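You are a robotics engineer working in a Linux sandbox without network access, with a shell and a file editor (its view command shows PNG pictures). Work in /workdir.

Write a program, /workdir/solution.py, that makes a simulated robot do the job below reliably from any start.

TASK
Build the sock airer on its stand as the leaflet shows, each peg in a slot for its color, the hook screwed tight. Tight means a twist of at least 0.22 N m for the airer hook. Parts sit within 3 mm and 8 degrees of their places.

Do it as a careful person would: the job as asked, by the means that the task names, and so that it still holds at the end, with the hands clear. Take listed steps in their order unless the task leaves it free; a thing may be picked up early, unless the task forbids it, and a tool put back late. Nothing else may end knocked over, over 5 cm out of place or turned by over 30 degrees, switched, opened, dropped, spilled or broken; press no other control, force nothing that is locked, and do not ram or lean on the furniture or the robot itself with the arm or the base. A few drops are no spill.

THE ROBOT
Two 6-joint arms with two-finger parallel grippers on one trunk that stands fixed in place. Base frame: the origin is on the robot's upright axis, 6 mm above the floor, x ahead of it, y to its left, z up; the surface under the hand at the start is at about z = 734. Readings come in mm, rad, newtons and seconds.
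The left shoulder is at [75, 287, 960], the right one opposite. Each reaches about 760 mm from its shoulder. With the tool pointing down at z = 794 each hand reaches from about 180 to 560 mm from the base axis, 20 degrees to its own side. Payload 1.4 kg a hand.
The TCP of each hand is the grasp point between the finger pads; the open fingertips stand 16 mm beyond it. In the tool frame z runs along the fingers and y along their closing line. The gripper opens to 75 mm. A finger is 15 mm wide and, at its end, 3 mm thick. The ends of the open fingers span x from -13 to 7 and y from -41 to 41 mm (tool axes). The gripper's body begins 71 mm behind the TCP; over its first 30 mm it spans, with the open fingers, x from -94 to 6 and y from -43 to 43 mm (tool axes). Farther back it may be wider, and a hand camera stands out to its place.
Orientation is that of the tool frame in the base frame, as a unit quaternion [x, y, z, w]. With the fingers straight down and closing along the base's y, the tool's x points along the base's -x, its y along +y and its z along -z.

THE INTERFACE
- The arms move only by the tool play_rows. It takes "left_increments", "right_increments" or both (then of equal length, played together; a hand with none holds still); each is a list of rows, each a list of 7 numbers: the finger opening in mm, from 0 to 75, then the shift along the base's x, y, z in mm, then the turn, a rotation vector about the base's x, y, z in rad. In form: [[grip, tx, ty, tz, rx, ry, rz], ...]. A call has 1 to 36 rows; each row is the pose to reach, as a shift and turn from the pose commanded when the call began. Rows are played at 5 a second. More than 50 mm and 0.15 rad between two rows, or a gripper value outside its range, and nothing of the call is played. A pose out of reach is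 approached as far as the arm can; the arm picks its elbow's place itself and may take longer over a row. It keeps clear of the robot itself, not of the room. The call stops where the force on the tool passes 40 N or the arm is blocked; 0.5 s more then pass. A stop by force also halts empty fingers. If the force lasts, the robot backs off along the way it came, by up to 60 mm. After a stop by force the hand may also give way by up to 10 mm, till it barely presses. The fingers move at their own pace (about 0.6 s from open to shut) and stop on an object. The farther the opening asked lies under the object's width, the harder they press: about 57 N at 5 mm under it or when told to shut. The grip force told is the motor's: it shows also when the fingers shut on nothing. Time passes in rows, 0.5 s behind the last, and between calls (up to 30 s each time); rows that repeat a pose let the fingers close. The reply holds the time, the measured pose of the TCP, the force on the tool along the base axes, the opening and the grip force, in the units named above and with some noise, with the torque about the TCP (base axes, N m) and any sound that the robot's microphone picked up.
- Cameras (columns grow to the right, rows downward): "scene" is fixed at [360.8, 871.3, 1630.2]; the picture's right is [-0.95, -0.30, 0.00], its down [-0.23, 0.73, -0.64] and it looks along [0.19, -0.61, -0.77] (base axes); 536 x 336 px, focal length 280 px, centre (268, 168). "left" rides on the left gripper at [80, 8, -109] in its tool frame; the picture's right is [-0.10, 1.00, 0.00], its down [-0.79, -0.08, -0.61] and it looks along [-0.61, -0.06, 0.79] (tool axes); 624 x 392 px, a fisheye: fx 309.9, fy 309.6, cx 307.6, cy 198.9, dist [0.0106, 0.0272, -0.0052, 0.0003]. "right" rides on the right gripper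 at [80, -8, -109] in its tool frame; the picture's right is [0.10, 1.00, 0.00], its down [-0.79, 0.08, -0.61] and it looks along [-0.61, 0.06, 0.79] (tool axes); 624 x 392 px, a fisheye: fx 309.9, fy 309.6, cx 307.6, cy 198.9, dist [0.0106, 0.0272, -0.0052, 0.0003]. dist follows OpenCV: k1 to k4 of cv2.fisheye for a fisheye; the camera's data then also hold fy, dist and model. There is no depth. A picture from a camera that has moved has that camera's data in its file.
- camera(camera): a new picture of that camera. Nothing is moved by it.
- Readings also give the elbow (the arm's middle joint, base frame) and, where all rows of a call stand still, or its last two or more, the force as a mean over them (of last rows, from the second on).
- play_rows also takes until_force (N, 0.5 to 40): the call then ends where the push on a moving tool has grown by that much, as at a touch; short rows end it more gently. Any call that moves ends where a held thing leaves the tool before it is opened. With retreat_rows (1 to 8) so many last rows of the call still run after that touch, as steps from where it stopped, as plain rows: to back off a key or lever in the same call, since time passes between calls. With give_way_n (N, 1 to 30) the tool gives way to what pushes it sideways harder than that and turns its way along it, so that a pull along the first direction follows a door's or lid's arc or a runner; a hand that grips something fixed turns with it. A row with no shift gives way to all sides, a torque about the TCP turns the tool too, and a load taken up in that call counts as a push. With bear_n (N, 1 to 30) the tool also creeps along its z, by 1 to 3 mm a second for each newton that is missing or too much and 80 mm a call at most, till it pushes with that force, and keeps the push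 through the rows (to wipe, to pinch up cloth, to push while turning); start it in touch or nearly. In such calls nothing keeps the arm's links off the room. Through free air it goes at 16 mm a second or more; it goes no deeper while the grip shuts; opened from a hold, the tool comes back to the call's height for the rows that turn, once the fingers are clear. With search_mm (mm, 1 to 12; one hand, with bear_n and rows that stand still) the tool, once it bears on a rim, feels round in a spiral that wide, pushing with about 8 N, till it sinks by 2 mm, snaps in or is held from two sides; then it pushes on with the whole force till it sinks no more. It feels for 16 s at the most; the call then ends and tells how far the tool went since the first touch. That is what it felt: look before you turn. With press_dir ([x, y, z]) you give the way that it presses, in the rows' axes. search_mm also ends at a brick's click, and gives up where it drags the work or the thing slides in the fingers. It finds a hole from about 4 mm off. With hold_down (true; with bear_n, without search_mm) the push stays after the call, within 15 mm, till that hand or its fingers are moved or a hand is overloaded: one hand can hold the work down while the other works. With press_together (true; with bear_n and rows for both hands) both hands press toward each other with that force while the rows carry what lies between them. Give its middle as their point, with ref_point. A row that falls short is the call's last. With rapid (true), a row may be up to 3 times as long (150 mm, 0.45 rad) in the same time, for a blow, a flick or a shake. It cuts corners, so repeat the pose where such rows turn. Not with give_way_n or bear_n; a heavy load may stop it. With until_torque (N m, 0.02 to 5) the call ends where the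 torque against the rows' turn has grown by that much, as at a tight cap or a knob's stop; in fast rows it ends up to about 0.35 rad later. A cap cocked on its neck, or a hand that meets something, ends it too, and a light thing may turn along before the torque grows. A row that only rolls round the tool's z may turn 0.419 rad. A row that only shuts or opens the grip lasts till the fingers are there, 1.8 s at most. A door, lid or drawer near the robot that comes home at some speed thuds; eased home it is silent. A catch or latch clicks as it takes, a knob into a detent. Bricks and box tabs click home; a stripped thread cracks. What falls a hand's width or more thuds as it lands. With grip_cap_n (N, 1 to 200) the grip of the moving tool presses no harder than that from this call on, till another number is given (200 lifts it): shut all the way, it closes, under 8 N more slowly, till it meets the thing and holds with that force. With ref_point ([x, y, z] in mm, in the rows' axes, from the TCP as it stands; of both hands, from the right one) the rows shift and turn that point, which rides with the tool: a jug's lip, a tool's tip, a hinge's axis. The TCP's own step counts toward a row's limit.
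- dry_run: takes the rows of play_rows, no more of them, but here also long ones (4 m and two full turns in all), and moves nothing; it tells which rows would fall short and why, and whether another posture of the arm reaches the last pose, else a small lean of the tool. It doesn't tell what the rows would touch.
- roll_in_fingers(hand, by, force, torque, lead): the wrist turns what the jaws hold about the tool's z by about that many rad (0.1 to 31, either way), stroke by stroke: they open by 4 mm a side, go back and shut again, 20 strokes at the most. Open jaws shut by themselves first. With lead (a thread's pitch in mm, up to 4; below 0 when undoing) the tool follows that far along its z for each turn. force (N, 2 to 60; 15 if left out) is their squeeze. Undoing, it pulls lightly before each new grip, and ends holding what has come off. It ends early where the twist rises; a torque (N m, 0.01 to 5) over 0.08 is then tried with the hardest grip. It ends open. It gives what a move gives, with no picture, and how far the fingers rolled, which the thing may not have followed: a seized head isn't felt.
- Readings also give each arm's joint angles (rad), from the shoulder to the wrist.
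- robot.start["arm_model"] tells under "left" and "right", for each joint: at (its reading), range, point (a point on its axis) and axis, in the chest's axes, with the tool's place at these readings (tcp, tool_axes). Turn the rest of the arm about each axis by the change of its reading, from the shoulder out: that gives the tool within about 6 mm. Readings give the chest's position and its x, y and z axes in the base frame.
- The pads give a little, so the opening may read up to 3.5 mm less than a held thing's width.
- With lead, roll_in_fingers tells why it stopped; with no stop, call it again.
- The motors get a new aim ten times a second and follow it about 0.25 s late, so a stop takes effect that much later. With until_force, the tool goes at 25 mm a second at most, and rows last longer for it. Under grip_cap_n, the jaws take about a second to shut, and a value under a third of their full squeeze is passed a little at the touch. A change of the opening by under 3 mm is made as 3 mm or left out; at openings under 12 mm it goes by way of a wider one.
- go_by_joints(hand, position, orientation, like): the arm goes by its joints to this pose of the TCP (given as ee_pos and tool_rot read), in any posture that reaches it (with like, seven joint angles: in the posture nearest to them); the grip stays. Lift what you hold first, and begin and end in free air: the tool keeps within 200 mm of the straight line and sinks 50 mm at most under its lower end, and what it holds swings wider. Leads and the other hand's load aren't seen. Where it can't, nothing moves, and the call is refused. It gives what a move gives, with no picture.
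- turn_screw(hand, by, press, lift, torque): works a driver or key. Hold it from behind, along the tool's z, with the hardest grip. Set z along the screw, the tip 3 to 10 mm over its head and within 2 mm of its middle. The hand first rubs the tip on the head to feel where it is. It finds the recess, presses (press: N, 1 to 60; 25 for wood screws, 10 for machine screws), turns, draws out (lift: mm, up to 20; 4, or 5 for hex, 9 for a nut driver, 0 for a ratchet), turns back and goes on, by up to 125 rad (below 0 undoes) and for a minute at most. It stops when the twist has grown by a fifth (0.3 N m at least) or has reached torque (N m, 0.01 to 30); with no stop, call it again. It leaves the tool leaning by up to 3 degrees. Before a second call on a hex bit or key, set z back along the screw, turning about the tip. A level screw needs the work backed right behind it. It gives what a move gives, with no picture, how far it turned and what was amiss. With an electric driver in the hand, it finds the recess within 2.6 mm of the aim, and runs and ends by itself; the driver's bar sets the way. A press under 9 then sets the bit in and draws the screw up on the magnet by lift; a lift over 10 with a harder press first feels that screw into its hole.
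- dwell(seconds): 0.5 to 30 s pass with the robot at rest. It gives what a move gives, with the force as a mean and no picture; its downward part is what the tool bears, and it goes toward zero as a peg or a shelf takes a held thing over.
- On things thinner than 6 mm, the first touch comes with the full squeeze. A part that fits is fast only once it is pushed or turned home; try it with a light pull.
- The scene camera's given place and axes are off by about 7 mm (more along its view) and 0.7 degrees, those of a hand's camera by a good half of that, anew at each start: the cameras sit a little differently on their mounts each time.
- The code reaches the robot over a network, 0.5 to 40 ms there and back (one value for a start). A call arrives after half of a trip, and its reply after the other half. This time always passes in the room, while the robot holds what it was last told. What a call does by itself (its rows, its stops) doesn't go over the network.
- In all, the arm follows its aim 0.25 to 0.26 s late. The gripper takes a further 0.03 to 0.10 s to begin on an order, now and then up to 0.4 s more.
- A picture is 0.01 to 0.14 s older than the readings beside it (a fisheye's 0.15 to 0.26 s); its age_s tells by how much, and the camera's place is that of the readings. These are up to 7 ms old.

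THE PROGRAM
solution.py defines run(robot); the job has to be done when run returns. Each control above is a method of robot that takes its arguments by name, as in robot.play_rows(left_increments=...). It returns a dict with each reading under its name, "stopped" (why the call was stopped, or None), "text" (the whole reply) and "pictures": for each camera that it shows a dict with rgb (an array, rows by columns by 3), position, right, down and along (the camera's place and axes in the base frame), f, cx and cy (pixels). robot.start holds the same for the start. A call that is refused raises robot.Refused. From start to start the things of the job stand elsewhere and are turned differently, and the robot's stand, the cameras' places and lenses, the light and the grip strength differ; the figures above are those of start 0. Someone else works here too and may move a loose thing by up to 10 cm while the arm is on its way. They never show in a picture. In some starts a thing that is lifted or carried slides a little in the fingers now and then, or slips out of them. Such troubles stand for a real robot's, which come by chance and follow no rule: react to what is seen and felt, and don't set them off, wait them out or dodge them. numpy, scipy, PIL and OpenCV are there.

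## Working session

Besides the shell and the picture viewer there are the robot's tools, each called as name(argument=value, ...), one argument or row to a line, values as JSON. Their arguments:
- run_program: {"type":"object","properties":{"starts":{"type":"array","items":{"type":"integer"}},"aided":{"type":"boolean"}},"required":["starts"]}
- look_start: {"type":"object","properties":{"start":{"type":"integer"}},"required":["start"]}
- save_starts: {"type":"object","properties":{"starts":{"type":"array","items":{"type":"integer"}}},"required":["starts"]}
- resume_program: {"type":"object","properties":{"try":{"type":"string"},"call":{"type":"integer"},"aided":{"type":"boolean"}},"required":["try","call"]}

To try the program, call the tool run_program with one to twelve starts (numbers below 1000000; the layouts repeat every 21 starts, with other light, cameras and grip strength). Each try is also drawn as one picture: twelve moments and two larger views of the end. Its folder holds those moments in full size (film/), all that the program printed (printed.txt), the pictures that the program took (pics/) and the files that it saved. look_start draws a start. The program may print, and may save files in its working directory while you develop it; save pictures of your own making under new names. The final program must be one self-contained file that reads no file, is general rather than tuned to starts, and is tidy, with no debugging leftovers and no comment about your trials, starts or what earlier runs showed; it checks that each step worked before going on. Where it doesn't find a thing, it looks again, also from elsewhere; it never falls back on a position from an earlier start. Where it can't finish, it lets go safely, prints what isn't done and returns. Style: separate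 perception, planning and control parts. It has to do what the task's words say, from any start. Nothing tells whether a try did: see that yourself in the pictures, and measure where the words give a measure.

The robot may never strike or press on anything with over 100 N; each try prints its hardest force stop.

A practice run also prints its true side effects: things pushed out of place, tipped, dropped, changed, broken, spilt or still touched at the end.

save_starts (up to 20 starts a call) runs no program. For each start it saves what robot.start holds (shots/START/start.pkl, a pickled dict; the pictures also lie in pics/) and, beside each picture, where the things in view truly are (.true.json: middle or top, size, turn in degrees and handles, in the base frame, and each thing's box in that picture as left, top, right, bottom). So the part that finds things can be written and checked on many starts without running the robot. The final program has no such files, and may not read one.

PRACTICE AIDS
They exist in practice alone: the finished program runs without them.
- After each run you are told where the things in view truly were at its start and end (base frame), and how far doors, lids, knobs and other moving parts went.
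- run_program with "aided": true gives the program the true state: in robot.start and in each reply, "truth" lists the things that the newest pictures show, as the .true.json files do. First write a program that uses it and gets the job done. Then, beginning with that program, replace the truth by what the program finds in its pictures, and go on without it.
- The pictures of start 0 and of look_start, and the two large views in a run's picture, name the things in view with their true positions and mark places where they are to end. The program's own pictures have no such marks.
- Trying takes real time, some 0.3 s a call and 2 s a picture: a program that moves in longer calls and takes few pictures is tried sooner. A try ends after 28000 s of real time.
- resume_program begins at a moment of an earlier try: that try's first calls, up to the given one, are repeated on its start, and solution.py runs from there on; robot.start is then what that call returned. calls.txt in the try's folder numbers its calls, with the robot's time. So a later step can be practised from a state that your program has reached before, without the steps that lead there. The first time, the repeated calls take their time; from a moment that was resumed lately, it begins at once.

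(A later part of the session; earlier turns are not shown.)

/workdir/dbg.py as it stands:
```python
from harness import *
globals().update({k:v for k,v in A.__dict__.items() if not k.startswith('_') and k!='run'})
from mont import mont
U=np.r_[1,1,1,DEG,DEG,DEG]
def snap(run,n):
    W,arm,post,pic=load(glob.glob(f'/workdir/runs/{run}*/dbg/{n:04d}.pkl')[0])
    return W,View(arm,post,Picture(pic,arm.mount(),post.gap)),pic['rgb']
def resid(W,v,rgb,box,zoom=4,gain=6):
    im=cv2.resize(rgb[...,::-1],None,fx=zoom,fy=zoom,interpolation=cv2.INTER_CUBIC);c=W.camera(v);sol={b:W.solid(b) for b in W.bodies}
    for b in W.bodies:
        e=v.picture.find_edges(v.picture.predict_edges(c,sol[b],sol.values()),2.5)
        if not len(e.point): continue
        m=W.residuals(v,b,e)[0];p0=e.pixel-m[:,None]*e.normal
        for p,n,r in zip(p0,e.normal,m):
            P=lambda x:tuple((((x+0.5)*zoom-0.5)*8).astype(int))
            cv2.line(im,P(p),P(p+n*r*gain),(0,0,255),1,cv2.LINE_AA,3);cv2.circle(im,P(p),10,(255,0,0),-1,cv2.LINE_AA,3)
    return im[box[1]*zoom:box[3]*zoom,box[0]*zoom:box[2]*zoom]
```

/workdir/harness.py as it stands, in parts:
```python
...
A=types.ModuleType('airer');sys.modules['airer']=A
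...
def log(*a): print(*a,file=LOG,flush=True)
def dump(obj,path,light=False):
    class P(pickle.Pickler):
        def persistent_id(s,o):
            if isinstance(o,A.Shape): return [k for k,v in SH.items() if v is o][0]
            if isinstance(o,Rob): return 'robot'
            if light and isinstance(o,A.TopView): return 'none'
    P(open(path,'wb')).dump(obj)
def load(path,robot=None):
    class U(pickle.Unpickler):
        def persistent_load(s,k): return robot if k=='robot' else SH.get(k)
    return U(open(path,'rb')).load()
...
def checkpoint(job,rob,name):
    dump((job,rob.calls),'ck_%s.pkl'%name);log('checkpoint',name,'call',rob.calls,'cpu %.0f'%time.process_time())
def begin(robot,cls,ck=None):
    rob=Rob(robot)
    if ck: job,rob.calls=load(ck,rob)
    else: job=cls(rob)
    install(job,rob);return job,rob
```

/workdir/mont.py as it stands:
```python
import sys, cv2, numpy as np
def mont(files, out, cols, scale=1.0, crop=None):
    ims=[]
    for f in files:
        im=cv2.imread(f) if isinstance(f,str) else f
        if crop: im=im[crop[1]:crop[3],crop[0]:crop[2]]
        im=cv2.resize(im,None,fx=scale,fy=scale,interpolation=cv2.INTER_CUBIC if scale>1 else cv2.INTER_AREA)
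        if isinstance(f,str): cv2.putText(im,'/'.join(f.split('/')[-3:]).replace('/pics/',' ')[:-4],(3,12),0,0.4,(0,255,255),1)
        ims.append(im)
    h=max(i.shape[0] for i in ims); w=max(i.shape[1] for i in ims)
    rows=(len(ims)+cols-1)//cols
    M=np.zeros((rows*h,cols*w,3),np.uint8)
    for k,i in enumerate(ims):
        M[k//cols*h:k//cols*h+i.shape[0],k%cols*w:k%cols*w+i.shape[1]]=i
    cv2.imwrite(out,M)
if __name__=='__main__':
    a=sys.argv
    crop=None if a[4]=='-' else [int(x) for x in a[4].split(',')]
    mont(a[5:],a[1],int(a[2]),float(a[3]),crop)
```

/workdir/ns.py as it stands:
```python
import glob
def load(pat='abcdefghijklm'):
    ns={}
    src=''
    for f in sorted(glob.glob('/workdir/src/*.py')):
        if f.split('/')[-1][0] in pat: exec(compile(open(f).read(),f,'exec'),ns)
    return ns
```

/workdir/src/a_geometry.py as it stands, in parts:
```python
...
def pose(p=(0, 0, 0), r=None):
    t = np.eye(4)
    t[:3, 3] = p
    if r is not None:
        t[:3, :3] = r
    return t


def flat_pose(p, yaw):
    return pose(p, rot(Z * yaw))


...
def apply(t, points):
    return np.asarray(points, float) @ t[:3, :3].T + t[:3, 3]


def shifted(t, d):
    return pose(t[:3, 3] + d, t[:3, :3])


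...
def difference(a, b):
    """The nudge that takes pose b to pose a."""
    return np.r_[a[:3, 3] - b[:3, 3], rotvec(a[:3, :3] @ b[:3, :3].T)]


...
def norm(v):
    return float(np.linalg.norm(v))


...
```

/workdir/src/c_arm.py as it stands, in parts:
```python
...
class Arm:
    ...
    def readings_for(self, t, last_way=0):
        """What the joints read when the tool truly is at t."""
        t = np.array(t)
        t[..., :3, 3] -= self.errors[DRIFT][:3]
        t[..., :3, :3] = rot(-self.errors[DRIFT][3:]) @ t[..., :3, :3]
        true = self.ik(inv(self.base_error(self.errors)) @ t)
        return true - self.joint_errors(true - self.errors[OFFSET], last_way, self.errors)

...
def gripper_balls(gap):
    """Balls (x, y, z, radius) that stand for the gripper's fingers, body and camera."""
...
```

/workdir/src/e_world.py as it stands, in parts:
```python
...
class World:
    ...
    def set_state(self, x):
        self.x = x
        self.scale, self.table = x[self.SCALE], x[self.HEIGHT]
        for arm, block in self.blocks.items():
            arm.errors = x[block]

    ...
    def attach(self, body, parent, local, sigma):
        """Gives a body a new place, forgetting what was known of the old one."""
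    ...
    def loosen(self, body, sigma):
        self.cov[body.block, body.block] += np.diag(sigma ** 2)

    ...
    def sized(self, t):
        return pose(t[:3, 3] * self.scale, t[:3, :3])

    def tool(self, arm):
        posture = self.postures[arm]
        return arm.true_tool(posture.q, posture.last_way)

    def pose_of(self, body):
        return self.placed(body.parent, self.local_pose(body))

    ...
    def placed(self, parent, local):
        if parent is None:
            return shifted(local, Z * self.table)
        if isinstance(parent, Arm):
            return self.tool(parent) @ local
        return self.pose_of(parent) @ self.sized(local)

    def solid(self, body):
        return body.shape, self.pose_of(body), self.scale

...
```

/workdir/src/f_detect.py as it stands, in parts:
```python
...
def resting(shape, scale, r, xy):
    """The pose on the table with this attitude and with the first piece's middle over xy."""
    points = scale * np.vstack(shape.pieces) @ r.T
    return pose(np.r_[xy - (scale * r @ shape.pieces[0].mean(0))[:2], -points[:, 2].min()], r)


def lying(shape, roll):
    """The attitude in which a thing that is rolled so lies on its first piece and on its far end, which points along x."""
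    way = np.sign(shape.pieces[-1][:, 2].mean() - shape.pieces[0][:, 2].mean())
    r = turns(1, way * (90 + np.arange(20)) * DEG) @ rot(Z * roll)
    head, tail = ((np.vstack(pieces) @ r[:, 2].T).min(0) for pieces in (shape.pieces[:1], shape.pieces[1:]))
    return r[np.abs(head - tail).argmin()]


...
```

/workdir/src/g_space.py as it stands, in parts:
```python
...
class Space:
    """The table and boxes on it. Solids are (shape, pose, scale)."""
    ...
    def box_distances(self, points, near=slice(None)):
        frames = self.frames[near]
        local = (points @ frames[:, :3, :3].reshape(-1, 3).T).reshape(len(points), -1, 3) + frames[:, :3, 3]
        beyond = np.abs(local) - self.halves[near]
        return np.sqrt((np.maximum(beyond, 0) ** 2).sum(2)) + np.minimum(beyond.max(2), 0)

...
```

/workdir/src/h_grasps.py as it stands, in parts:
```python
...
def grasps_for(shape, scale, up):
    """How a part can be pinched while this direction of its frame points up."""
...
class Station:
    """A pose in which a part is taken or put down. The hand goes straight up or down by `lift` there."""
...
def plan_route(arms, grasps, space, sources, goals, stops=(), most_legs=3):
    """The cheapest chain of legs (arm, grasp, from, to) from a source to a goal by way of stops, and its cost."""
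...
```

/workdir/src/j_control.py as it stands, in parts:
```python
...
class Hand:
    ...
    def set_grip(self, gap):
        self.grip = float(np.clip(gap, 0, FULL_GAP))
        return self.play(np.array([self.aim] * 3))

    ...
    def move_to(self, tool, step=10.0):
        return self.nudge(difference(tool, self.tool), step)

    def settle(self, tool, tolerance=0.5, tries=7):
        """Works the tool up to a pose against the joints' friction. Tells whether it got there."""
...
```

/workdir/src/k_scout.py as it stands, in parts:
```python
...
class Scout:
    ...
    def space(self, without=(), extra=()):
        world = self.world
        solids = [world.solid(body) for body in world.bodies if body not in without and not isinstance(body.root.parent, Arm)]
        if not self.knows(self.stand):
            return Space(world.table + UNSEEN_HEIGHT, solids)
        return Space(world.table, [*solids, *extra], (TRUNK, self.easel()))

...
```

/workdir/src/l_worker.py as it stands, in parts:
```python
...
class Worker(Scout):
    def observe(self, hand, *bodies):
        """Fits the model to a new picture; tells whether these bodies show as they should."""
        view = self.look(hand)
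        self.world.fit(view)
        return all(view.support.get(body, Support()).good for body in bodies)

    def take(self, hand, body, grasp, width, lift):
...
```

```bash
cd /workdir && cut -c1-260 runs/015_start1/log.txt
```

```text
do spine left 0.025556451226003606 [-2.9  0.  18.5] target [556.9 338.2 751.3]
   play 46 23 tool [ 181.  -552.9 1032.4] lead [-0.5 -1.8 -0.6 -0.1 -0.2 -0.1] F [-0.3  1.1 -1.7] 
   play 47 28 tool [555.8 340.  784.6] lead [ 0.  -0.9 -3.8 -0.2 -0.1  0.1] F [-3.1 -0.5  0.5] 
  look 48 l stand:18/0.83/12/0.75 d1.7 cover:7/1.00/6/1.00 d2.0 spine:125/1.00/41/1.00 d1.7 cross:128/0.95/36/1.00 d1.4 cross:150/1.00/31/1.00 d1.7 cross:96/0.98/30/1.00 d1.7
    truth cover[ 3.7 15.2  1.6] spine[-6.  14.3  0.9] cross[-3.1 12.5  1.7] cross[-8.4 15.3  1.8] cross[-11.4  13.8   1.8] rackpegs[ 9.2 10.3  1.3]
   play 49 1 tool [558.  339.  783.5] lead [-1.  -1.6 -6.  -0.1  0.2  0.1] F [-5.  -0.3  1.2] 
   play 50 4 tool [556.9 339.1 751.6] lead [-1.4 -2.3 -6.3 -0.   0.4 -0. ] F [-1.3  0.8  4.7] 
  look 51 l stand:6/1.00/4/1.00 d2.0 spine:85/0.96/22/0.95 d1.9 cross:127/1.00/36/1.00 d1.8 cross:130/1.00/25/1.00 d1.9 cross:69/0.93/23/0.96 d1.6
    truth cover[ 3.7 15.2  1.6] spine[-5.9 14.4  0.9] cross[-3.  12.6  1.7] cross[-8.3 15.3  1.8] cross[-11.2  13.9   1.8] rackpegs[ 9.1 10.4  1.3]
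   play 52 1 tool [555.9 339.2 750. ] lead [-0.6 -3.  -5.6  0.   0.3 -0.1] F [-0.4  0.1  4.7] 
   play 53 1 tool [556.5 338.9 750.4] lead [ 0.1 -3.  -4.9 -0.   0.2 -0.2] F [-2.   1.3  0.4] 
   play 54 3 tool [557.6 338.2 750.4] lead [-0.8 -2.3 -4.9 -0.1  0.2 -0.2] F [-1.6 -0.2  0.5] 
   play 55 3 tool [550.3 338.  761.5] lead [ 7.2 -2.2 13.9 -0.  -1.9 -0.3] F [ 1.4  0.9 -2.2] 
  look 56 l stand:11/1.00/7/1.00 d1.4 spine*:68/0.97/19/0.89 d1.7 cross:132/1.00/36/1.00 d1.5 cross:157/1.00/31/1.00 d2.1 cross:81/0.95/24/0.96 d2.1
    truth cover[ 3.7 15.2  1.6] spine*[-5.4 14.   0.8] cross[-2.9 12.6  1.7] cross[-8.2 15.3  1.8] cross[-11.1  13.9   1.8] rackpegs[ 9.1 10.4  1.3]
gap 26.9 27.474026110461153 [-1.4  0.  -0.7 -0.1 -0.3  0.2]
   play 57 22 tool [494.3  92.9 853.3] lead [ 3.3 -3.   6.4 -0.6 -0.9 -0.2] F [ 3.2 -0.3 -1.6] 
  look 58 l rack:11/0.91/10/1.00 d3.0 stand:40/0.68/20/0.35 d2.2 cover:155/0.83/32/0.97 d2.0 spine*:66/0.85/19/1.00 d0.5 hook:40/0.85/25/0.92 d2.9
    truth cover[ 3.8 15.4  1.5] spine*[ 1.2 13.   1.9] cross[-3.1 12.6  1.7] cross[-8.6 15.4  1.8] cross[-11.7  14.    1.8] rackpegs[ 9.4 10.4  1.3]
   play 59 1 tool [496.8  88.5 848.5] lead [ 3.9 -2.8  6.6 -0.8 -1.2 -0.4] F [-2.1  0.9 -1.2] 
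  look 60 l rack:12/0.92/11/1.00 d1.1 stand:35/0.71/15/0.33 d0.9 cover:152/0.85/31/0.97 d0.9 spine*:66/0.89/19/1.00 d0.0 hook:41/0.80/25/0.84 d0.9
    truth cover[ 3.9 15.5  1.5] spine*[ 0.5 12.6  0.7] cross[-3.2 12.6  1.7] cross[-8.7 15.5  1.8] cross[-11.9  14.    1.8] rackpegs[ 9.5 10.3  1.3]
   play 61 1 tool [497.5  88.3 848.1] lead [ 2.8 -2.9  6.1 -0.7 -1.1 -0.2] F [ 3.  -1.7 -2.1] 
   play 62 1 tool [497.5  88.3 848.1] lead [ 2.7 -2.7  6.2 -0.8 -1.2 -0.1] F [ 1.2 -1.1 -1.9] 
   play 63 3 tool [497.   88.4 838.5] lead [ 2.7 -3.3  6.6 -0.7 -1.2 -0.1] F [ 2.  -0.9 -0.8] 
   play 64 3 tool [496.8  88.9 828.4] lead [ 3.6 -2.7  8.  -0.6 -0.9 -0. ] F [ 2.  -0.5 -1.3] 
   play 65 2 tool [497.8  88.7 827.6] lead [ 3.1 -2.1  1.8 -0.5 -0.7 -0. ] F [ 0.8 -0.9  0.1] 
   play 66 2 tool [497.8  88.4 824. ] lead [ 3.  -2.4 -0.2 -0.5 -0.7 -0.1] F [-1.6  1.8  2. ] 
   play 67 1 tool [497.9  87.9 823.8] lead [ 3.2 -1.5 -2.8 -0.5 -0.7  0. ] F [-0.7  0.7  5.1] 
   play 68 1 tool [497.8  87.9 823.9] lead [ 3.2 -1.8  0.3 -0.5 -0.6  0. ] F [-0.3  0.4  1.5] 
   play 69 3 tool [497.8  87.9 823.9] lead [ 3.2 -1.9  0.5 -0.5 -0.7  0. ] F [-0.2  0.5  0.6] 
   play 70 3 tool [499.6  87.  845.8] lead [ 1.3 -1.   7.8 -0.4 -0.6 -0. ] F [-0.4  0.  -0.1] 
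  look 71 l rack:17/0.82/13/0.92 d0.6 stand:80/0.80/31/0.48 d0.7 cover:130/0.82/29/0.97 d0.8 spine:121/0.90/37/0.89 d1.0 hook:42/0.79/26/0.81 d0.3
    truth cover[ 4.  15.6  1.5] spine[ 0.2 12.7  1.4] cross[-3.2 12.6  1.7] cross[-9.  15.6  1.8] cross[-12.2  14.1   1.8] rackpegs[ 9.7 10.3  1.3]
do cross bar left 0.5899729291716607 [32.4  0.  18.6] target [555.2 457.5 751.5]
   play 72 21 tool [556.5 455.9 787.3] lead [-1.1  0.8 -5.3  0.1  0.4  0.4] F [0.9 0.7 0.4] 
  look 73 l cover:19/0.95/12/0.92 d1.2 cross:98/0.97/30/0.97 d0.3 cross:148/0.95/43/0.88 d1.2 cross:135/1.00/36/1.00 d1.4
    truth cover[ 4.  15.6  1.5] spine[ 0.2 12.7  1.4] cross[-3.2 12.6  1.7] cross[-8.8 15.4  1.8] cross[-12.2  14.1   1.8] rackpegs[ 9.7 10.3  1.3]
   play 74 1 tool [555.9 457.5 779.7] lead [-1.7  0.5 -3.6  0.2  0.5  0.4] F [ 1.6 -0.8  0.5] 
   play 75 3 tool [554.6 457.5 753.7] lead [-1.3  0.5 -5.8 -0.1  0.4  0.3] F [0.1 0.3 0.8] 
  look 76 l cross:90/0.90/28/0.93 d0.4 cross:162/0.94/48/0.83 d0.6 cross:129/0.99/36/0.97 d0.8
    truth cover[ 4.  15.6  1.5] spine[ 0.2 12.7  1.3] cross[-3.2 12.6  1.7] cross[-8.8 15.4  1.7] cross[-12.2  14.1   1.8] rackpegs[ 9.7 10.3  1.3]
   play 77 1 tool [553.7 457.4 750.4] lead [ 0.1  0.  -3.9 -0.1  0.2  0.2] F [-3.4 -2.4  1.5] 
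   play 78 1 tool [554.2 457.6 750.9] lead [ 0.2  0.7 -4.  -0.2  0.2  0.2] F [-1.2 -0.4  0.5] 
   play 79 1 tool [554.6 457.3 751. ] lead [ 0.5  0.6 -3.8 -0.2  0.2  0.1] F [-2.6  0.   0. ] 
   play 80 3 tool [554.9 457.4 751.3] lead [ 0.1  0.7 -4.1 -0.2  0.3  0.1] F [-0.5  0.2  0.1] 
   play 81 3 tool [551.8 457.9 766.1] lead [ 3.4  0.3 10.3  0.1 -0.8 -0. ] F [ 4.2  1.6 -0.7] 
  look 82 l cover:10/1.00/7/1.00 d2.9 cross:93/0.97/28/0.96 d2.4 cross*:149/0.93/48/0.85 d0.5 cross:133/1.00/36/1.00 d2.6
    truth cover[ 4.  15.6  1.5] spine[ 0.2 12.7  1.3] cross[-3.2 12.6  1.7] cross*[-9.6 15.2  0.3] cross[-12.2  14.2   1.8] rackpegs[ 9.8 10.3  1.3]
gap 26.6 27.4770404966848 [-0.4  0.  -0.1 -0.5 -0.1  0.2]
   play 83 20 tool [462.8  88.4 886.9] lead [ 2.2 -0.2 -0.  -0.  -0.6  0.1] F [ 0.9 -0.2  0.2] 
  look 84 l rack:40/1.00/26/1.00 d1.3 stand:59/0.68/47/0.60 d1.4 cover:34/1.00/13/1.00 d1.3 spine:228/0.82/84/0.95 d1.5 cross:80/0.94/16/0.81 d1.4 cross*:137/0.91/43/0.86 d0.2 cross:6/1.00/5/1.00 d1.7
    truth cover[ 4.  15.5  1.5] spine[ 0.1 12.8  1.3] cross[-3.2 12.6  1.7] cross*[ 1.2 12.5  2.8] cross[-12.2  14.3   1.8] rackpegs[ 9.7 10.2  1.3]
   play 85 2 tool [464.8  87.1 876. ] lead [ 2.2  0.5 -0.1 -0.1 -0.6  0.3] F [-0.3  0.2 -0.7] 
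  look 86 l rack:38/1.00/25/1.00 d0.8 stand:61/0.74/47/0.66 d1.0 cover:21/0.95/7/0.86 d1.2 spine:228/0.82/84/0.95 d0.9 cross:83/0.96/16/0.88 d1.1 cross*:145/0.92/48/0.90 d0.1
    truth cover[ 4.  15.6  1.5] spine[ 0.1 12.8  1.3] cross[-3.2 12.6  1.7] cross*[ 0.8 13.1  0.9] cross[-12.2  14.2   1.8] rackpegs[ 9.7 10.3  1.3]
  look 87 l rack:38/1.00/25/1.00 d0.2 stand:61/0.72/47/0.64 d0.2 cover:21/0.95/7/0.86 d0.2 spine:229/0.80/84/0.96 d0.2 cross:83/0.96/16/0.88 d0.2 cross*:145/0.93/48/0.92 d0.0
    truth cover[ 4.  15.6  1.5] spine[ 0.  12.8  1.3] cross[-3.2 12.6  1.7] cross*[-0.1 13.   0.9] cross[-12.2  14.2   1.8] rackpegs[ 9.7 10.2  1.3]
off [-0.1  0.2 36.1  0.1  0.  -0.1]
checkpoint hover call 87 cpu 4
  call 88 play_rows None the left tool went since the first touch: [0.6, 0.1, 0.3]
   play 88 3 tool [467.9  89.7 837.9] lead [-0.8 -1.  37.9  0.6 -1.9  0.8] F [-7.9  1.1  9.2] 
time_s: 146.4
left_ee_pos: [466.1, 74.6, 838.1]
left_tool_rot: [0.045, 0.984, -0.045, 0.169]
left_ft_force: [-7.9, 1.1, 9.2]
left_mean force: [-3.6, 1.12, 7.67]
left_ft_torque: [0.08, -0.29, 0.03]
left_finger_gap: 26.6
left_finger_force: 59.0
left_joint angles: [0.494, 0.674, 0.0, 1.492, 0.63, 1.634, 0.393]
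left_elbow: [223.1, 213.0, 1166.0]
right_ee_pos: [174.4, -543.1, 1030.6]
right_tool_rot: [0.535, 0.842, -0.038, 0.057]
right_ft_force: [0.1, 0.1, 0.4]
right_mean force: [0.22, 0.22, -0.08]
right_ft_torque: [0.01, -0.01, 0.01]
right_finger_gap: 74.9
right_finger_force: 0.0
right_joint angles: [-1.129, 0.047, 0.0, 1.56, 1.396, 1.574, 0.003]
right_elbow: [74.1, -328.9, 1224.1]
left joints allow a turn about the tool's z of: [2.443, -1.571]
the left tool went since the first touch: [0.6, 0.1, 0.3]
chest position: [-0.3, -0.2, 960.0]
chest axes: [[1.0, 0.0, 0.0003], [0.0, 1.0, 0.0], [-0.0003, 0.0, 1.0]]
  look 89 l rack:33/0.97/22/0.95 d4.7 stand:72/0.82/54/0.76 d3.4 spine:222/0.81/88/0.95 d3.3 cross:99/0.97/16/0.88 d2.8 cross*:128/0.55/38/0.08 d0.1
    truth cover[ 4.  15.6  1.5] spine[-0.  13.8  1.3] cross[-3.3 12.6  1.7] cross*[-0.2 13.   0.8] cross[-12.2  14.1   1.8] rackpegs[ 9.7 10.3  1.3]
off [ 1.2 -0.1 -0.3 -0.6  1.3 -0.9]
```

```bash
cd /workdir && cat > exp.py <<'E'
import sys
sys.path.insert(0,'/workdir')
from harness import *
globals().update({k:v for k,v in A.__dict__.items() if not k.startswith('_') and k!='run'})
U=np.r_[1,1,1,DEG,DEG,DEG]
def verbose(rob):
    play=Hand.play
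    def play2(h,aims,**k):
        t=h.reply['time_s'];r=play(h,aims,**k);log('   play',rob.calls,len(aims),'%.1fs'%(h.reply['time_s']-t),'tool',h.tool[:3,3],'lead',h.lead/U,'F',np.array(h.reply[h.side+'_ft_force']),'gap',h.gap,k or '',r or '');return r
    Hand.play=play2
def pick(J,bs,parent,local,depth):
    W=J.world;b=bs[0];G=grasps_for(b.shape,W.scale,W.pose_of(b)[2,:3])
    goals=[Station(W.placed(parent,l),depth+14,about=l) for y in (0,math.pi) for l in [local@flat_pose((0,0,0),y)]]
    c,legs=plan_route(list(J.hands),G,J.space(bs if len(bs)==1 else ()),[Station(W.pose_of(x),30,about=x) for x in bs],goals)
    arm,g,a,e=legs[0];h=J.hands[arm];log('do',b.name,arm.side,c,g[:3,3],'target',(W.pose_of(a.about)@g)[:3,3])
    J.take(h,a.about,g,G.width,30);log('gap',h.gap,G.width,difference(a.about.local,inv(g))/U);return h,e.about,G
E
cat > solution.py <<'E'
import sys
sys.path.insert(0,'/workdir')
from exp import *
def run(robot):
    J,rob=begin(robot,Worker,'/workdir/runs/015_start1/ck_hover.pkl');W=J.world;verbose(rob)
    h=[h for h in J.hands.values() if h.held][0];width=28*W.scale
    def finish(h,l):
        body=h.held
        def target(height=0.0): return shifted(W.placed(J.spine,l),Z*height)@inv(body.local)
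        for k in range(3):
            h.play(np.array([h.aim]*3),bear_n=10,search_mm=4,press_dir=[0,0,-1]);h.aim=h.q
            d=difference(h.tool,target());log('off',d/U)
            if d[2]<2.5: break
            W.loosen(body,JUST_GRIPPED);J.observe(h,body);log('off',difference(h.tool,target())/U)
        h.play(np.array([h.aim]*3));h.play(np.array([h.aim]*3))
        W.loosen(body,JUST_GRIPPED);J.observe(h,body);log('off',difference(h.tool,target())/U)
        h.set_grip(width+JAW_PLAY);h.held=None;W.attach(body,J.spine,l,SEATED)
        h.move_to(shifted(h.tool,Z*HOVER));h.move_to(shifted(h.tool,Z*20));h.move_to(shifted(h.tool,-Z*20));J.observe(h,body);log('seat',difference(body.local,l)/U)
        h.aim=h.q
    def hover(h,l,depth):
        body=h.held
        def target(height=0.0): return shifted(W.placed(J.spine,l),Z*height)@inv(body.local)
        J.go(h,h.arm.readings_for(target(depth+20)));W.loosen(body,JUST_GRIPPED);J.observe(h,body)
        h.settle(target(depth+4),1.0);J.observe(h,body);h.settle(target(depth+3))
    l=min((flat_pose((0,0,14),y) for y in (math.pi/2,-math.pi/2)),key=lambda l:norm(difference(W.placed(J.spine,l),W.pose_of(h.held))[3:]))
    bars=[b for b in J.bars if b is not h.held];finish(h,l)
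    for x in (-100,100):
        h,l,G=pick(J,bars,J.spine,flat_pose((x,0,14),math.pi/2),22);bars.remove(h.held);hover(h,l,22*W.scale);finish(h,l)
    checkpoint(J,rob,'bars')
    h,l,G=pick(J,[J.cover],J.spine,pose((0,0,26)),21);hover(h,l,21*W.scale);checkpoint(J,rob,'coverhover');finish(h,l)
    checkpoint(J,rob,'cover')
E
```

```text
(no output)
```

resume_program(
  try="015_start1",
  call=87,
  aided=true,
)

```text
start 1: the program crashed; ended at 166 s after 23 calls; force stops 0; side effects: airer bar is still touched; picture: runs/016_start1/film.png
truly, at the start (base frame, mm): airer spine middle [566.0, 324.0, 755.0], turned -1.0 degrees; cross bar middle [481.0, 219.0, 737.0], turned 11.0 degrees; cross bar middle [559.0, 590.0, 737.0], turned -30.0 degrees; cross bar middle [596.0, 436.0, 737.0], turned 168.0 degrees; cover strip middle [585.0, -79.0, 736.0], turned 89.0 degrees; red hanging peg middle [451.0, -277.0, 774.0], turned -96.0 degrees; red hanging peg middle [359.0, -213.0, 774.0], turned -96.0 degrees; yellow hanging peg middle [316.0, -155.0, 774.0], turned -96.0 degrees; yellow hanging peg middle [304.0, -260.0, 774.0], turned -96.0 degrees; yellow hanging peg middle [347.0, -319.0, 774.0], turned -96.0 degrees; yellow hanging peg middle [414.0, -166.0, 774.0], turned -96.0 degrees; yellow hanging peg middle [402.0, -271.0, 774.0], turned -96.0 degrees; yellow hanging peg middle [445.0, -330.0, 774.0], turned -96.0 degrees; blue hanging peg middle [310.0, -207.0, 774.0], turned -96.0 degrees; blue hanging peg middle [298.0, -313.0, 774.0], turned -96.0 degrees; blue hanging peg middle [365.0, -160.0, 774.0], turned -96.0 degrees
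truly, at the end (base frame, mm): airer spine middle [496.0, 72.0, 829.0], turned -97.0 degrees; cross bar middle [465.0, 221.0, 745.0], turned 11.0 degrees; cross bar middle [559.0, 590.0, 737.0], turned -30.0 degrees; cross bar middle [497.0, 71.0, 825.0], turned 173.0 degrees; cover strip middle [585.0, -79.0, 736.0], turned 89.0 degrees; red hanging peg middle [451.0, -277.0, 774.0], turned -96.0 degrees; yellow hanging peg middle [304.0, -260.0, 774.0], turned -96.0 degrees; yellow hanging peg middle [347.0, -319.0, 774.0], turned -96.0 degrees; yellow hanging peg middle [402.0, -271.0, 774.0], turned -96.0 degrees; yellow hanging peg middle [445.0, -330.0, 774.0], turned -96.0 degrees; blue hanging peg middle [298.0, -313.0, 774.0], turned -96.0 degrees; blue hanging peg middle [353.0, -266.0, 774.0], turned -96.0 degrees; blue hanging peg middle [396.0, -324.0, 774.0], turned -96.0 degrees; airer hook middle [378.0, -1.0, 742.0], turned 147.0 degrees; sock airer leaflet middle [799.0, -30.0, 864.0], turned -111.0 degrees
Traceback (most recent call last):
  File "solution.py", line 28, in run
    h,l,G=pick(J,bars,J.spine,flat_pose((x,0,14),math.pi/2),22);bars.remove(h.held);hover(h,l,22*W.scale);finish(h,l)
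                                                                                    ~~~~~^^^^^^^^^^^^^^^^
  File "solution.py", line 23, in hover
    J.go(h,h.arm.readings_for(target(depth+20)));W.loosen(body,JUST_GRIPPED);J.observe(h,body)
    ~~~~^^^^^^^^^^^^^^^^^^^^^^^^^^^^^^^^^^^^^^^^
  File "/workdir/src/k_scout.py", line 59, in go
    self.travel(hand, q)
    ~~~~~~~~~~~^^^^^^^^^
  File "/workdir/src/k_scout.py", line 65, in travel
    raise Trouble(trouble)
airer.Trouble: no free way
```

```bash
cd /workdir && grep -v truth runs/016_start1/log.txt | cut -c1-240
```

```text
  call 88 play_rows None the left tool went since the first touch: [-0.4, -0.3, -2.0]
   play 88 3 19.9s tool [466.6  88.7 837.5] lead [ 0.5 -0.1 38.3 -0.1  0.6  0.4] F [-6.6  1.6  7.7] gap 26.6 {'bear_n': 10, 'search_mm': 4, 'press_dir': [0, 0, -1]} 
off [ 1.9  0.9 -2.1  0.1 -1.3 -0.2]
   play 89 3 1.1s tool [466.5  88.7 837.3] lead [ 0.1  0.  -0.3  0.   0.   0. ] F [-6.1  0.4  7.6] gap 26.6  
   play 90 3 1.1s tool [466.5  88.7 837.3] lead [ 0.1  0.  -0.3  0.   0.   0. ] F [-6.3  1.6  8. ] gap 26.6  
  look 91 l rack:30/1.00/20/1.00 d3.4 stand:76/0.76/58/0.69 d2.7 spine:221/0.85/87/0.94 d2.7 cross:103/0.97/16/0.88 d2.3 cross*:127/0.93/38/0.95 d0.7
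off [ 0.  -0.6 -1.1 -0.  -2.6 -0.1]
   play 92 3 1.7s tool [469.8  87.2 834.1] lead [-5.2 -1.   4.6  0.4  0.5 -0.4] F [-4.8 -0.6  6.2] gap 39.6  
   play 93 3 1.1s tool [468.5  89.7 842.2] lead [-4.3 -3.2 25.2 -0.2 -0.6 -0.5] F [-1.1  0.9 -0.9] gap 39.6  
   play 94 2 0.9s tool [467.3  88.2 862.3] lead [-4.1 -1.  25.1 -0.2 -0.5 -0.2] F [-1.9  0.5 -1.8] gap 39.6  
   play 95 2 1.0s tool [471.9  87.1 854.4] lead [-7.5 -0.6 14.4  0.3  0.4 -0.4] F [ 2.7 -0.6  0.2] gap 39.6  
  look 96 l rack:29/1.00/20/1.00 d2.9 stand:70/0.79/52/0.71 d2.3 spine:232/0.80/88/0.94 d2.2 cross:87/0.97/16/0.88 d2.0 cross:133/0.92/37/0.95 d2.5
seat [ 0.5  0.2 -0.   0.4  0.8 -0.1]
do cross bar left 0.634781044419849 [-34.2   0.   18.5] target [444.4 224.2 751.3]
   play 97 11 3.3s tool [442.7 225.5 779.9] lead [ 1.7 -1.4  2.1 -0.1 -0.1  0.1] F [0.8 0.3 0.8] gap 39.6  
  look 98 l stand:85/0.76/54/0.63 d3.4 cover:54/0.91/20/0.90 d3.8 spine:20/0.85/2/1.00 d3.1 cross:157/0.96/48/0.88 d3.0 cross:15/1.00/0/0.00 d3.1 cross:103/0.95/12/0.67 d4.0
   play 99 1 1.0s tool [442.7 225.9 779.2] lead [ 2.8 -3.   4.2 -0.4 -0.2  0. ] F [-1.6  0.8  1.6] gap 39.6  
   play 100 3 1.1s tool [446.5 224.8 756.2] lead [ 0.2 -3.5 -0.9 -0.3  0.1 -0.2] F [-3.7  0.1  6.4] gap 39.4  
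  look 101 l stand:74/0.82/45/0.71 d1.7 cover:42/0.98/14/1.00 d2.1 spine:11/0.82/0/0.00 d1.8 cross:162/0.94/48/0.83 d1.3 cross:18/0.78/0/0.00 d1.8 cross:77/0.77/15/0.40 d1.5
   play 102 1 1.0s tool [446.9 223.2 754.2] lead [-3.1 -2.4 -3.9 -0.2  0.9 -0.2] F [-6.3  2.1  8.3] gap 39.4  
   play 103 1 0.7s tool [446.7 223.2 754.1] lead [-4.9 -1.7 -5.7 -0.2  1.5 -0.3] F [-4.6  0.2  5.9] gap 39.4  
   play 104 1 0.9s tool [446.7 223.5 753.6] lead [-6.7 -1.3 -6.7  0.   1.9 -0.5] F [-8.4  1.5  8.7] gap 39.4  
   play 105 1 0.8s tool [446.5 223.6 753.3] lead [-8.7 -0.9 -8.5  0.3  2.3 -0.5] F [-5.2  1.   6.4] gap 39.4  
   play 106 1 0.7s tool [446.4 223.5 753.3] lead [-10.2  -0.3  -9.5   0.6   2.6  -0.5] F [-5.5  1.2  7.4] gap 39.4  
   play 107 1 0.7s tool [446.1 223.  753.3] lead [-11.6   0.6 -11.    0.8   2.8  -0.4] F [-6.1  0.2  7.5] gap 39.4  
   play 108 3 1.4s tool [446.5 222.5 752.9] lead [-11.7   1.   -9.8   0.7   2.6   0.1] F [-6.6  0.   8.7] gap 26.4  
   play 109 3 1.1s tool [430.8 226.7 762.5] lead [ 4.  -3.5  9.6 -0.2 -1.2  0.1] F [ 0.5  0.4 -2.2] gap 26.4  
  look 110 l stand:78/0.78/46/0.63 d1.2 cover:44/0.98/16/1.00 d1.4 spine:10/0.60/0/0.00 d0.9 cross*:144/0.85/48/0.62 d2.3 cross:14/1.00/0/0.00 d0.8 cross:111/0.78/14/0.29 d1.6
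gap 26.4 27.478660840956184 [ 1.6  0.3  1.3 -0.4 -0.4 -0.5]
```

```bash
cd /workdir && ls runs/016_start1/film; python3 mont.py v/m.png 2 0.62 - runs/016_start1/dbg/0098.jpg runs/016_start1/dbg/0101.jpg; cat > t17.py <<'E'
from dbg import *
W,v,rgb=snap('016',101)
t=W.tool(v.arm);B=gripper_balls(39.5)
for b in W.bodies:
    if b.name in('peg',): continue
    S=Space(-np.inf,[W.solid(b)],());d=S.box_distances(apply(t,B[:,:3])).min(1)-B[:,3];k=d.argmin();print(b.name,W.pose_of(b)[:3,3],d[k],B[k])
print(W.table,t)
E
python3 t17.py
```

```text
00_73s.png
01_78s.png
02_84s.png
03_90s.png
04_96s.png
05_102s.png
06_119s.png
07_126s.png
08_146s.png
09_156s.png
10_164s.png
11_166s.png
rack [ 389.3 -231.5  733. ] 287.71944260404933 [  86.    0. -117.   27.]
stand [496.8  85.1 732.8] 32.716244181629705 [  1.6 -23.3  11.    0. ]
cover strip [588.9 -63.3 732.6] 187.7461390941837 [-52.1 -35.8 -36.    0. ]
spine [496.8  84.8 807.1] 7.999386294506425 [-67.  -41.8 -50.    0. ]
cross bar [477.1 231.7 732.8] 5.584220011003204 [ 7.  19.8 11.   0. ]
cross bar [497.3  84.1 820.7] 63.953811544798185 [ -5. -36. -82.  13.]
cross bar [546.7 603.9 732.9] 323.70116653539037 [-81.9  44.4 -64.    0. ]
hook [360.8 -19.9 749.7] 148.75406319805387 [  7.  -41.8 -50.    0. ]
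732.8438815672765 [[ -0.9  -0.2   0.5 446.5]
 [ -0.2   1.    0.1 224.5]
 [ -0.5   0.   -0.9 756.3]
 [  0.    0.    0.    1. ]]
```

View /workdir/runs/016_start1/film.png

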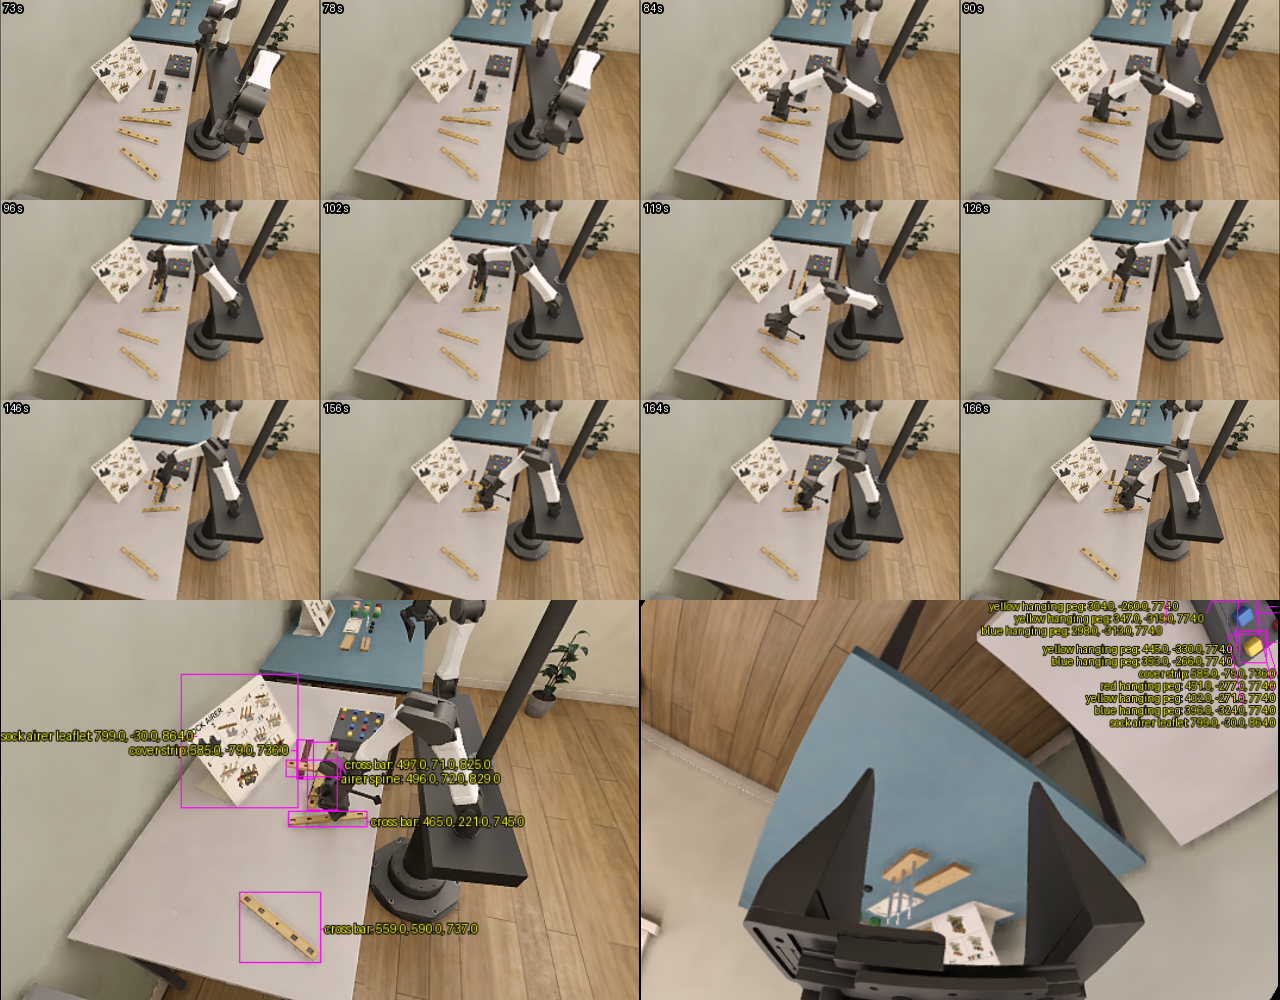

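```bash
cd /workdir && cat t15.py off.py | head -120; ls v | head -80
```

```text
from off import *
def layout(k):
    s,LOG=pickle.load(open(survey_dir(k)+'/log.pkl','rb'))
    W=World(s,734);x,cov,bs=pickle.load(open(f'v/w{k}.pkl','rb'));cols=iter(RACK_SLOTS)
    if k in(9,17):
        bs=list(bs);i=[n for n,_ in bs].index('spine');a,b=bs[i][1],bs[i+3][1];bs[i]=('spine',b);bs[i+3]=('bar',shifted(a,a[:3,0]*np.sign(a[0,0])*30))
    for name,local in bs:
        sh={'rack':RACK,'stand':STAND,'spine':SPINE,'bar':BAR,'cover':COVER}.get(name) or PEGS[next(cols)[1]]
        b=W.add(name,sh,W.bodies[0] if name=='peg' else None,local,ON_TABLE)
    W.set_state(x);W.cov=cov
    h=pickle.load(open(f'v/hook{k}.pkl','rb'));c=apply(h,Z*8)
    yaw={8:-83*DEG,16:165*DEG}.get(k,math.atan2(h[1,2],h[0,2]))
    W.add('hook',HOOK,None,resting(HOOK,W.scale,rot(Z*yaw)@lying(HOOK,70*DEG),c[:2]),ON_TABLE)
    return W
def desc(W,legs,cost):
    if legs is None: return 'NONE'
    return '%.1f['%cost+' '.join('%s x%d t%d'%(a.side[0],g[0,3],math.degrees(math.asin(np.clip((s.place@g)[2,0],-1,1)))*-1) for a,g,s,e in legs)+']'
if __name__=='__main__':
  for k in map(int,sys.argv[1:]):
    W=layout(k);B=lambda n:[b for b in W.bodies if b.name==n];arms=list(W.arms.values());s=W.scale;t0=time.time();out=[]
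    st=B('stand')[0];ST=W.pose_of(st)
    if ST[0,1]<0: ST=ST@flat_pose((0,0,0),math.pi)
    def space(wo=()): return Space(W.table,[W.solid(b) for b in W.bodies if b not in wo])
    def stops(b,sp):
        P=W.pose_of(b);rng=np.random.default_rng(0);res=[];balls=shape_balls(b.shape,s)
        for _ in range(1500):
            t=pose(apply(ST,(rng.uniform(-750,650),rng.uniform(-200,100),0))*(1,1,0)+Z*P[2,3],rot(Z*rng.uniform(0,6.283))@P[:3,:3])
            if apply(inv(ST)@t,balls[:,:3])[:,1].min()>-210 and sp.clearance(t,balls,False)>15: res.append(Station(t,30))
            if len(res)>=150: break
        return res
    def do(bs,parent,local,lift,yaws=(0,180)):
        b=bs[0];P=W.pose_of(b);G=grasps_for(b.shape,s,P[2,:3]);sp=space(bs if len(bs)==1 else ())
        goals=[Station(W.pose_of(parent)@W.sized(local)@flat_pose((0,0,0),y*DEG),lift) for y in yaws]
        src=[Station(W.pose_of(x),30,about=x) for x in bs]
        c,legs=plan_route(arms,G,sp,src,goals)
        if c>4.5: c,legs=plan_route(arms,G,sp,src,goals,stops(b,sp))
        out.append(b.name[:2]+':'+desc(W,legs,c))
        if legs is None: out.append('(src %.1f goal %.1f)'%(plan_route(arms,G,sp,src,src)[0],plan_route(arms,G,sp,goals,goals)[0]))
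        x=legs[0][2].about if legs else b
        W.attach(x,parent,local,ON_TABLE);return x
    spine=do(B('spine'),st,pose((0,0,75)),30)
    bars=B('bar')
    for x in (0,-100,100): bars.remove(do(bars,spine,flat_pose((x,0,14),math.pi/2),41 if x==0 else 30))
    do(B('cover'),spine,pose((0,0,26)),29)
    print(k,' '.join(out),'%.0fs'%(time.time()-t0),flush=True)
import os;os.environ['OMP_NUM_THREADS']='1'
import ns,pickle,numpy as np,sys,cv2,glob,time
N=ns.load();globals().update({k:v for k,v in N.items() if not k.startswith('_')})
from mont import mont
np.set_printoptions(precision=2,suppress=True,linewidth=200)
def survey_dir(k): return sorted(glob.glob(f'runs/00[89]_start{k}')+glob.glob(f'runs/010_start{k}'))[-1]
def boot(k):
    s,LOG=pickle.load(open(survey_dir(k)+'/log.pkl','rb'))
    class R: start=s
    S=Scout(R);W=S.world;views=[]
    for i,(h,q,way,gap,data) in enumerate(LOG):
        A=W.arms[h];v=View(A,Posture(q,way,gap),Picture(data,A.mount(),gap));v.rgb=data['rgb'];views.append(v)
        if i<2: W.fit_fingers(v)
        elif i<12: S.sight_rack(v)
    W.start_over()
    for v in views[:2]: W.fit_fingers(v)
    for v in views: W.arrive(v);W.fit(v)
    return S,W,views
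def quick(k):
    s,LOG=pickle.load(open(survey_dir(k)+'/log.pkl','rb'))
    class R: start=s
    S=Scout(R);W=S.world;views=[]
    x,cov,bs=pickle.load(open(f'v/w{k}.pkl','rb'));cols=iter(RACK_SLOTS)
    for name,local in bs:
        sh={'rack':RACK,'stand':STAND,'spine':SPINE,'bar':BAR,'cover':COVER}.get(name) or PEGS[next(cols)[1]]
        b=W.add(name,sh,W.bodies[0] if name=='peg' else None,local,ON_TABLE)
    W.set_state(x);W.cov=cov
    for h,q,way,gap,data in LOG:
        A=W.arms[h];v=View(A,Posture(q,way,gap),Picture(data,A.mount(),gap));v.rgb=data['rgb'];views.append(v)
    return S,W,views
a.png
b.png
hook0.pkl
hook1.pkl
hook10.pkl
hook11.pkl
hook12.pkl
hook13.pkl
hook14.pkl
hook15.pkl
hook16.pkl
hook17.pkl
hook18.pkl
hook19.pkl
hook2.pkl
hook20.pkl
hook3.pkl
hook4.pkl
hook5.pkl
hook6.pkl
hook7.pkl
hook8.pkl
hook9.pkl
m.png
o1.txt
o2.txt
w0.pkl
w1.pkl
w10.pkl
w11.pkl
w12.pkl
w13.pkl
w14.pkl
w15.pkl
w16.pkl
w17.pkl
w18.pkl
w19.pkl
w2.pkl
w20.pkl
w3.pkl
w4.pkl
w5.pkl
w6.pkl
w7.pkl
w8.pkl
w9.pkl
```

```bash
cd /workdir && cat > lay.py <<'E'
from dbg import *
def survey_dir(k): return sorted(glob.glob(f'/workdir/runs/00[89]_start{k}')+glob.glob(f'/workdir/runs/010_start{k}'))[-1]
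def layout(k,cls=None):
    f=f'/workdir/v/start{k}.pkl'
    if not os.path.exists(f): pickle.dump(pickle.load(open(survey_dir(k)+'/log.pkl','rb'))[0],open(f,'wb'))
    class R: start=pickle.load(open(f,'rb'))
    J=(cls or Scout)(R);W=J.world;x,cov,bs=pickle.load(open(f'/workdir/v/w{k}.pkl','rb'))
    if k in(9,17):
        bs=list(bs);i=[n for n,_ in bs].index('spine');a,b=bs[i][1],bs[i+3][1];bs[i]=('spine',b);bs[i+3]=('bar',shifted(a,a[:3,0]*np.sign(a[0,0])*30))
    X0=W.x.copy();X0[:86]=x[:86];W.set_state(X0);pegs=iter(J.pegs);bars=iter(J.bars)
    for name,local in bs:
        b=next(pegs) if name=='peg' else next(bars) if name=='bar' else getattr(J,name)
        W.attach(b,J.rack if name=='peg' else None,local,ON_TABLE)
    h=pickle.load(open(f'/workdir/v/hook{k}.pkl','rb'));c=apply(h,Z*8)
    yaw={8:-83*DEG,16:165*DEG}.get(k,math.atan2(h[1,2],h[0,2]))
    W.attach(J.hook,None,resting(HOOK,W.scale,rot(Z*yaw)@lying(HOOK,70*DEG),c[:2]),ROLLED_ABOUT)
    return J,W
def draw(J,extra=(),k=0.3):
    W=J.world;im=np.full((int(1000*k),int(1600*k),3),255,np.uint8)
    P=lambda p:np.c_[(950-p[:,1])*k,(950-p[:,0])*k]
    for a in W.arms.values():
        for r in (500,600,690): cv2.circle(im,tuple(P(a.foot[None])[0].astype(int)),int(r*k),(225,225,225),1)
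    for sh,t,s in [W.solid(b) for b in W.bodies]:
        for piece,m in zip(sh.pieces,sh.material): cv2.fillConvexPoly(im,cv2.convexHull((8*P(apply(t,piece*s))).astype(np.int32)),tuple((COLOURS[m][::-1]*230).tolist()),cv2.LINE_AA,3)
    for sh,t,s in extra:
        cv2.polylines(im,[cv2.convexHull((8*P(apply(t,np.vstack(sh.pieces)*s))).astype(np.int32))],True,(200,0,200),1,cv2.LINE_AA,3)
    return im
def ghosts(J):
    W=J.world;sp=W.placed(J.stand,pose((0,0,75)))
    return [(SPINE,sp,W.scale)]+[(BAR,sp@W.sized(flat_pose((x,0,14),math.pi/2)),W.scale) for x in(-100,0,100)]+[(COVER,sp@W.sized(pose((0,0,26))),W.scale)]
if __name__=='__main__':
    ims=[]
    for k in range(21):
        J,W=layout(k);im=draw(J,ghosts(J),0.25);cv2.putText(im,'%d s%.2f'%(k,W.scale),(3,14),0,0.5,(0,0,0),1);ims.append(im[20:230])
    mont(ims,'v/m.png',4)
E
python3 lay.py
```

```text
(no output)
```

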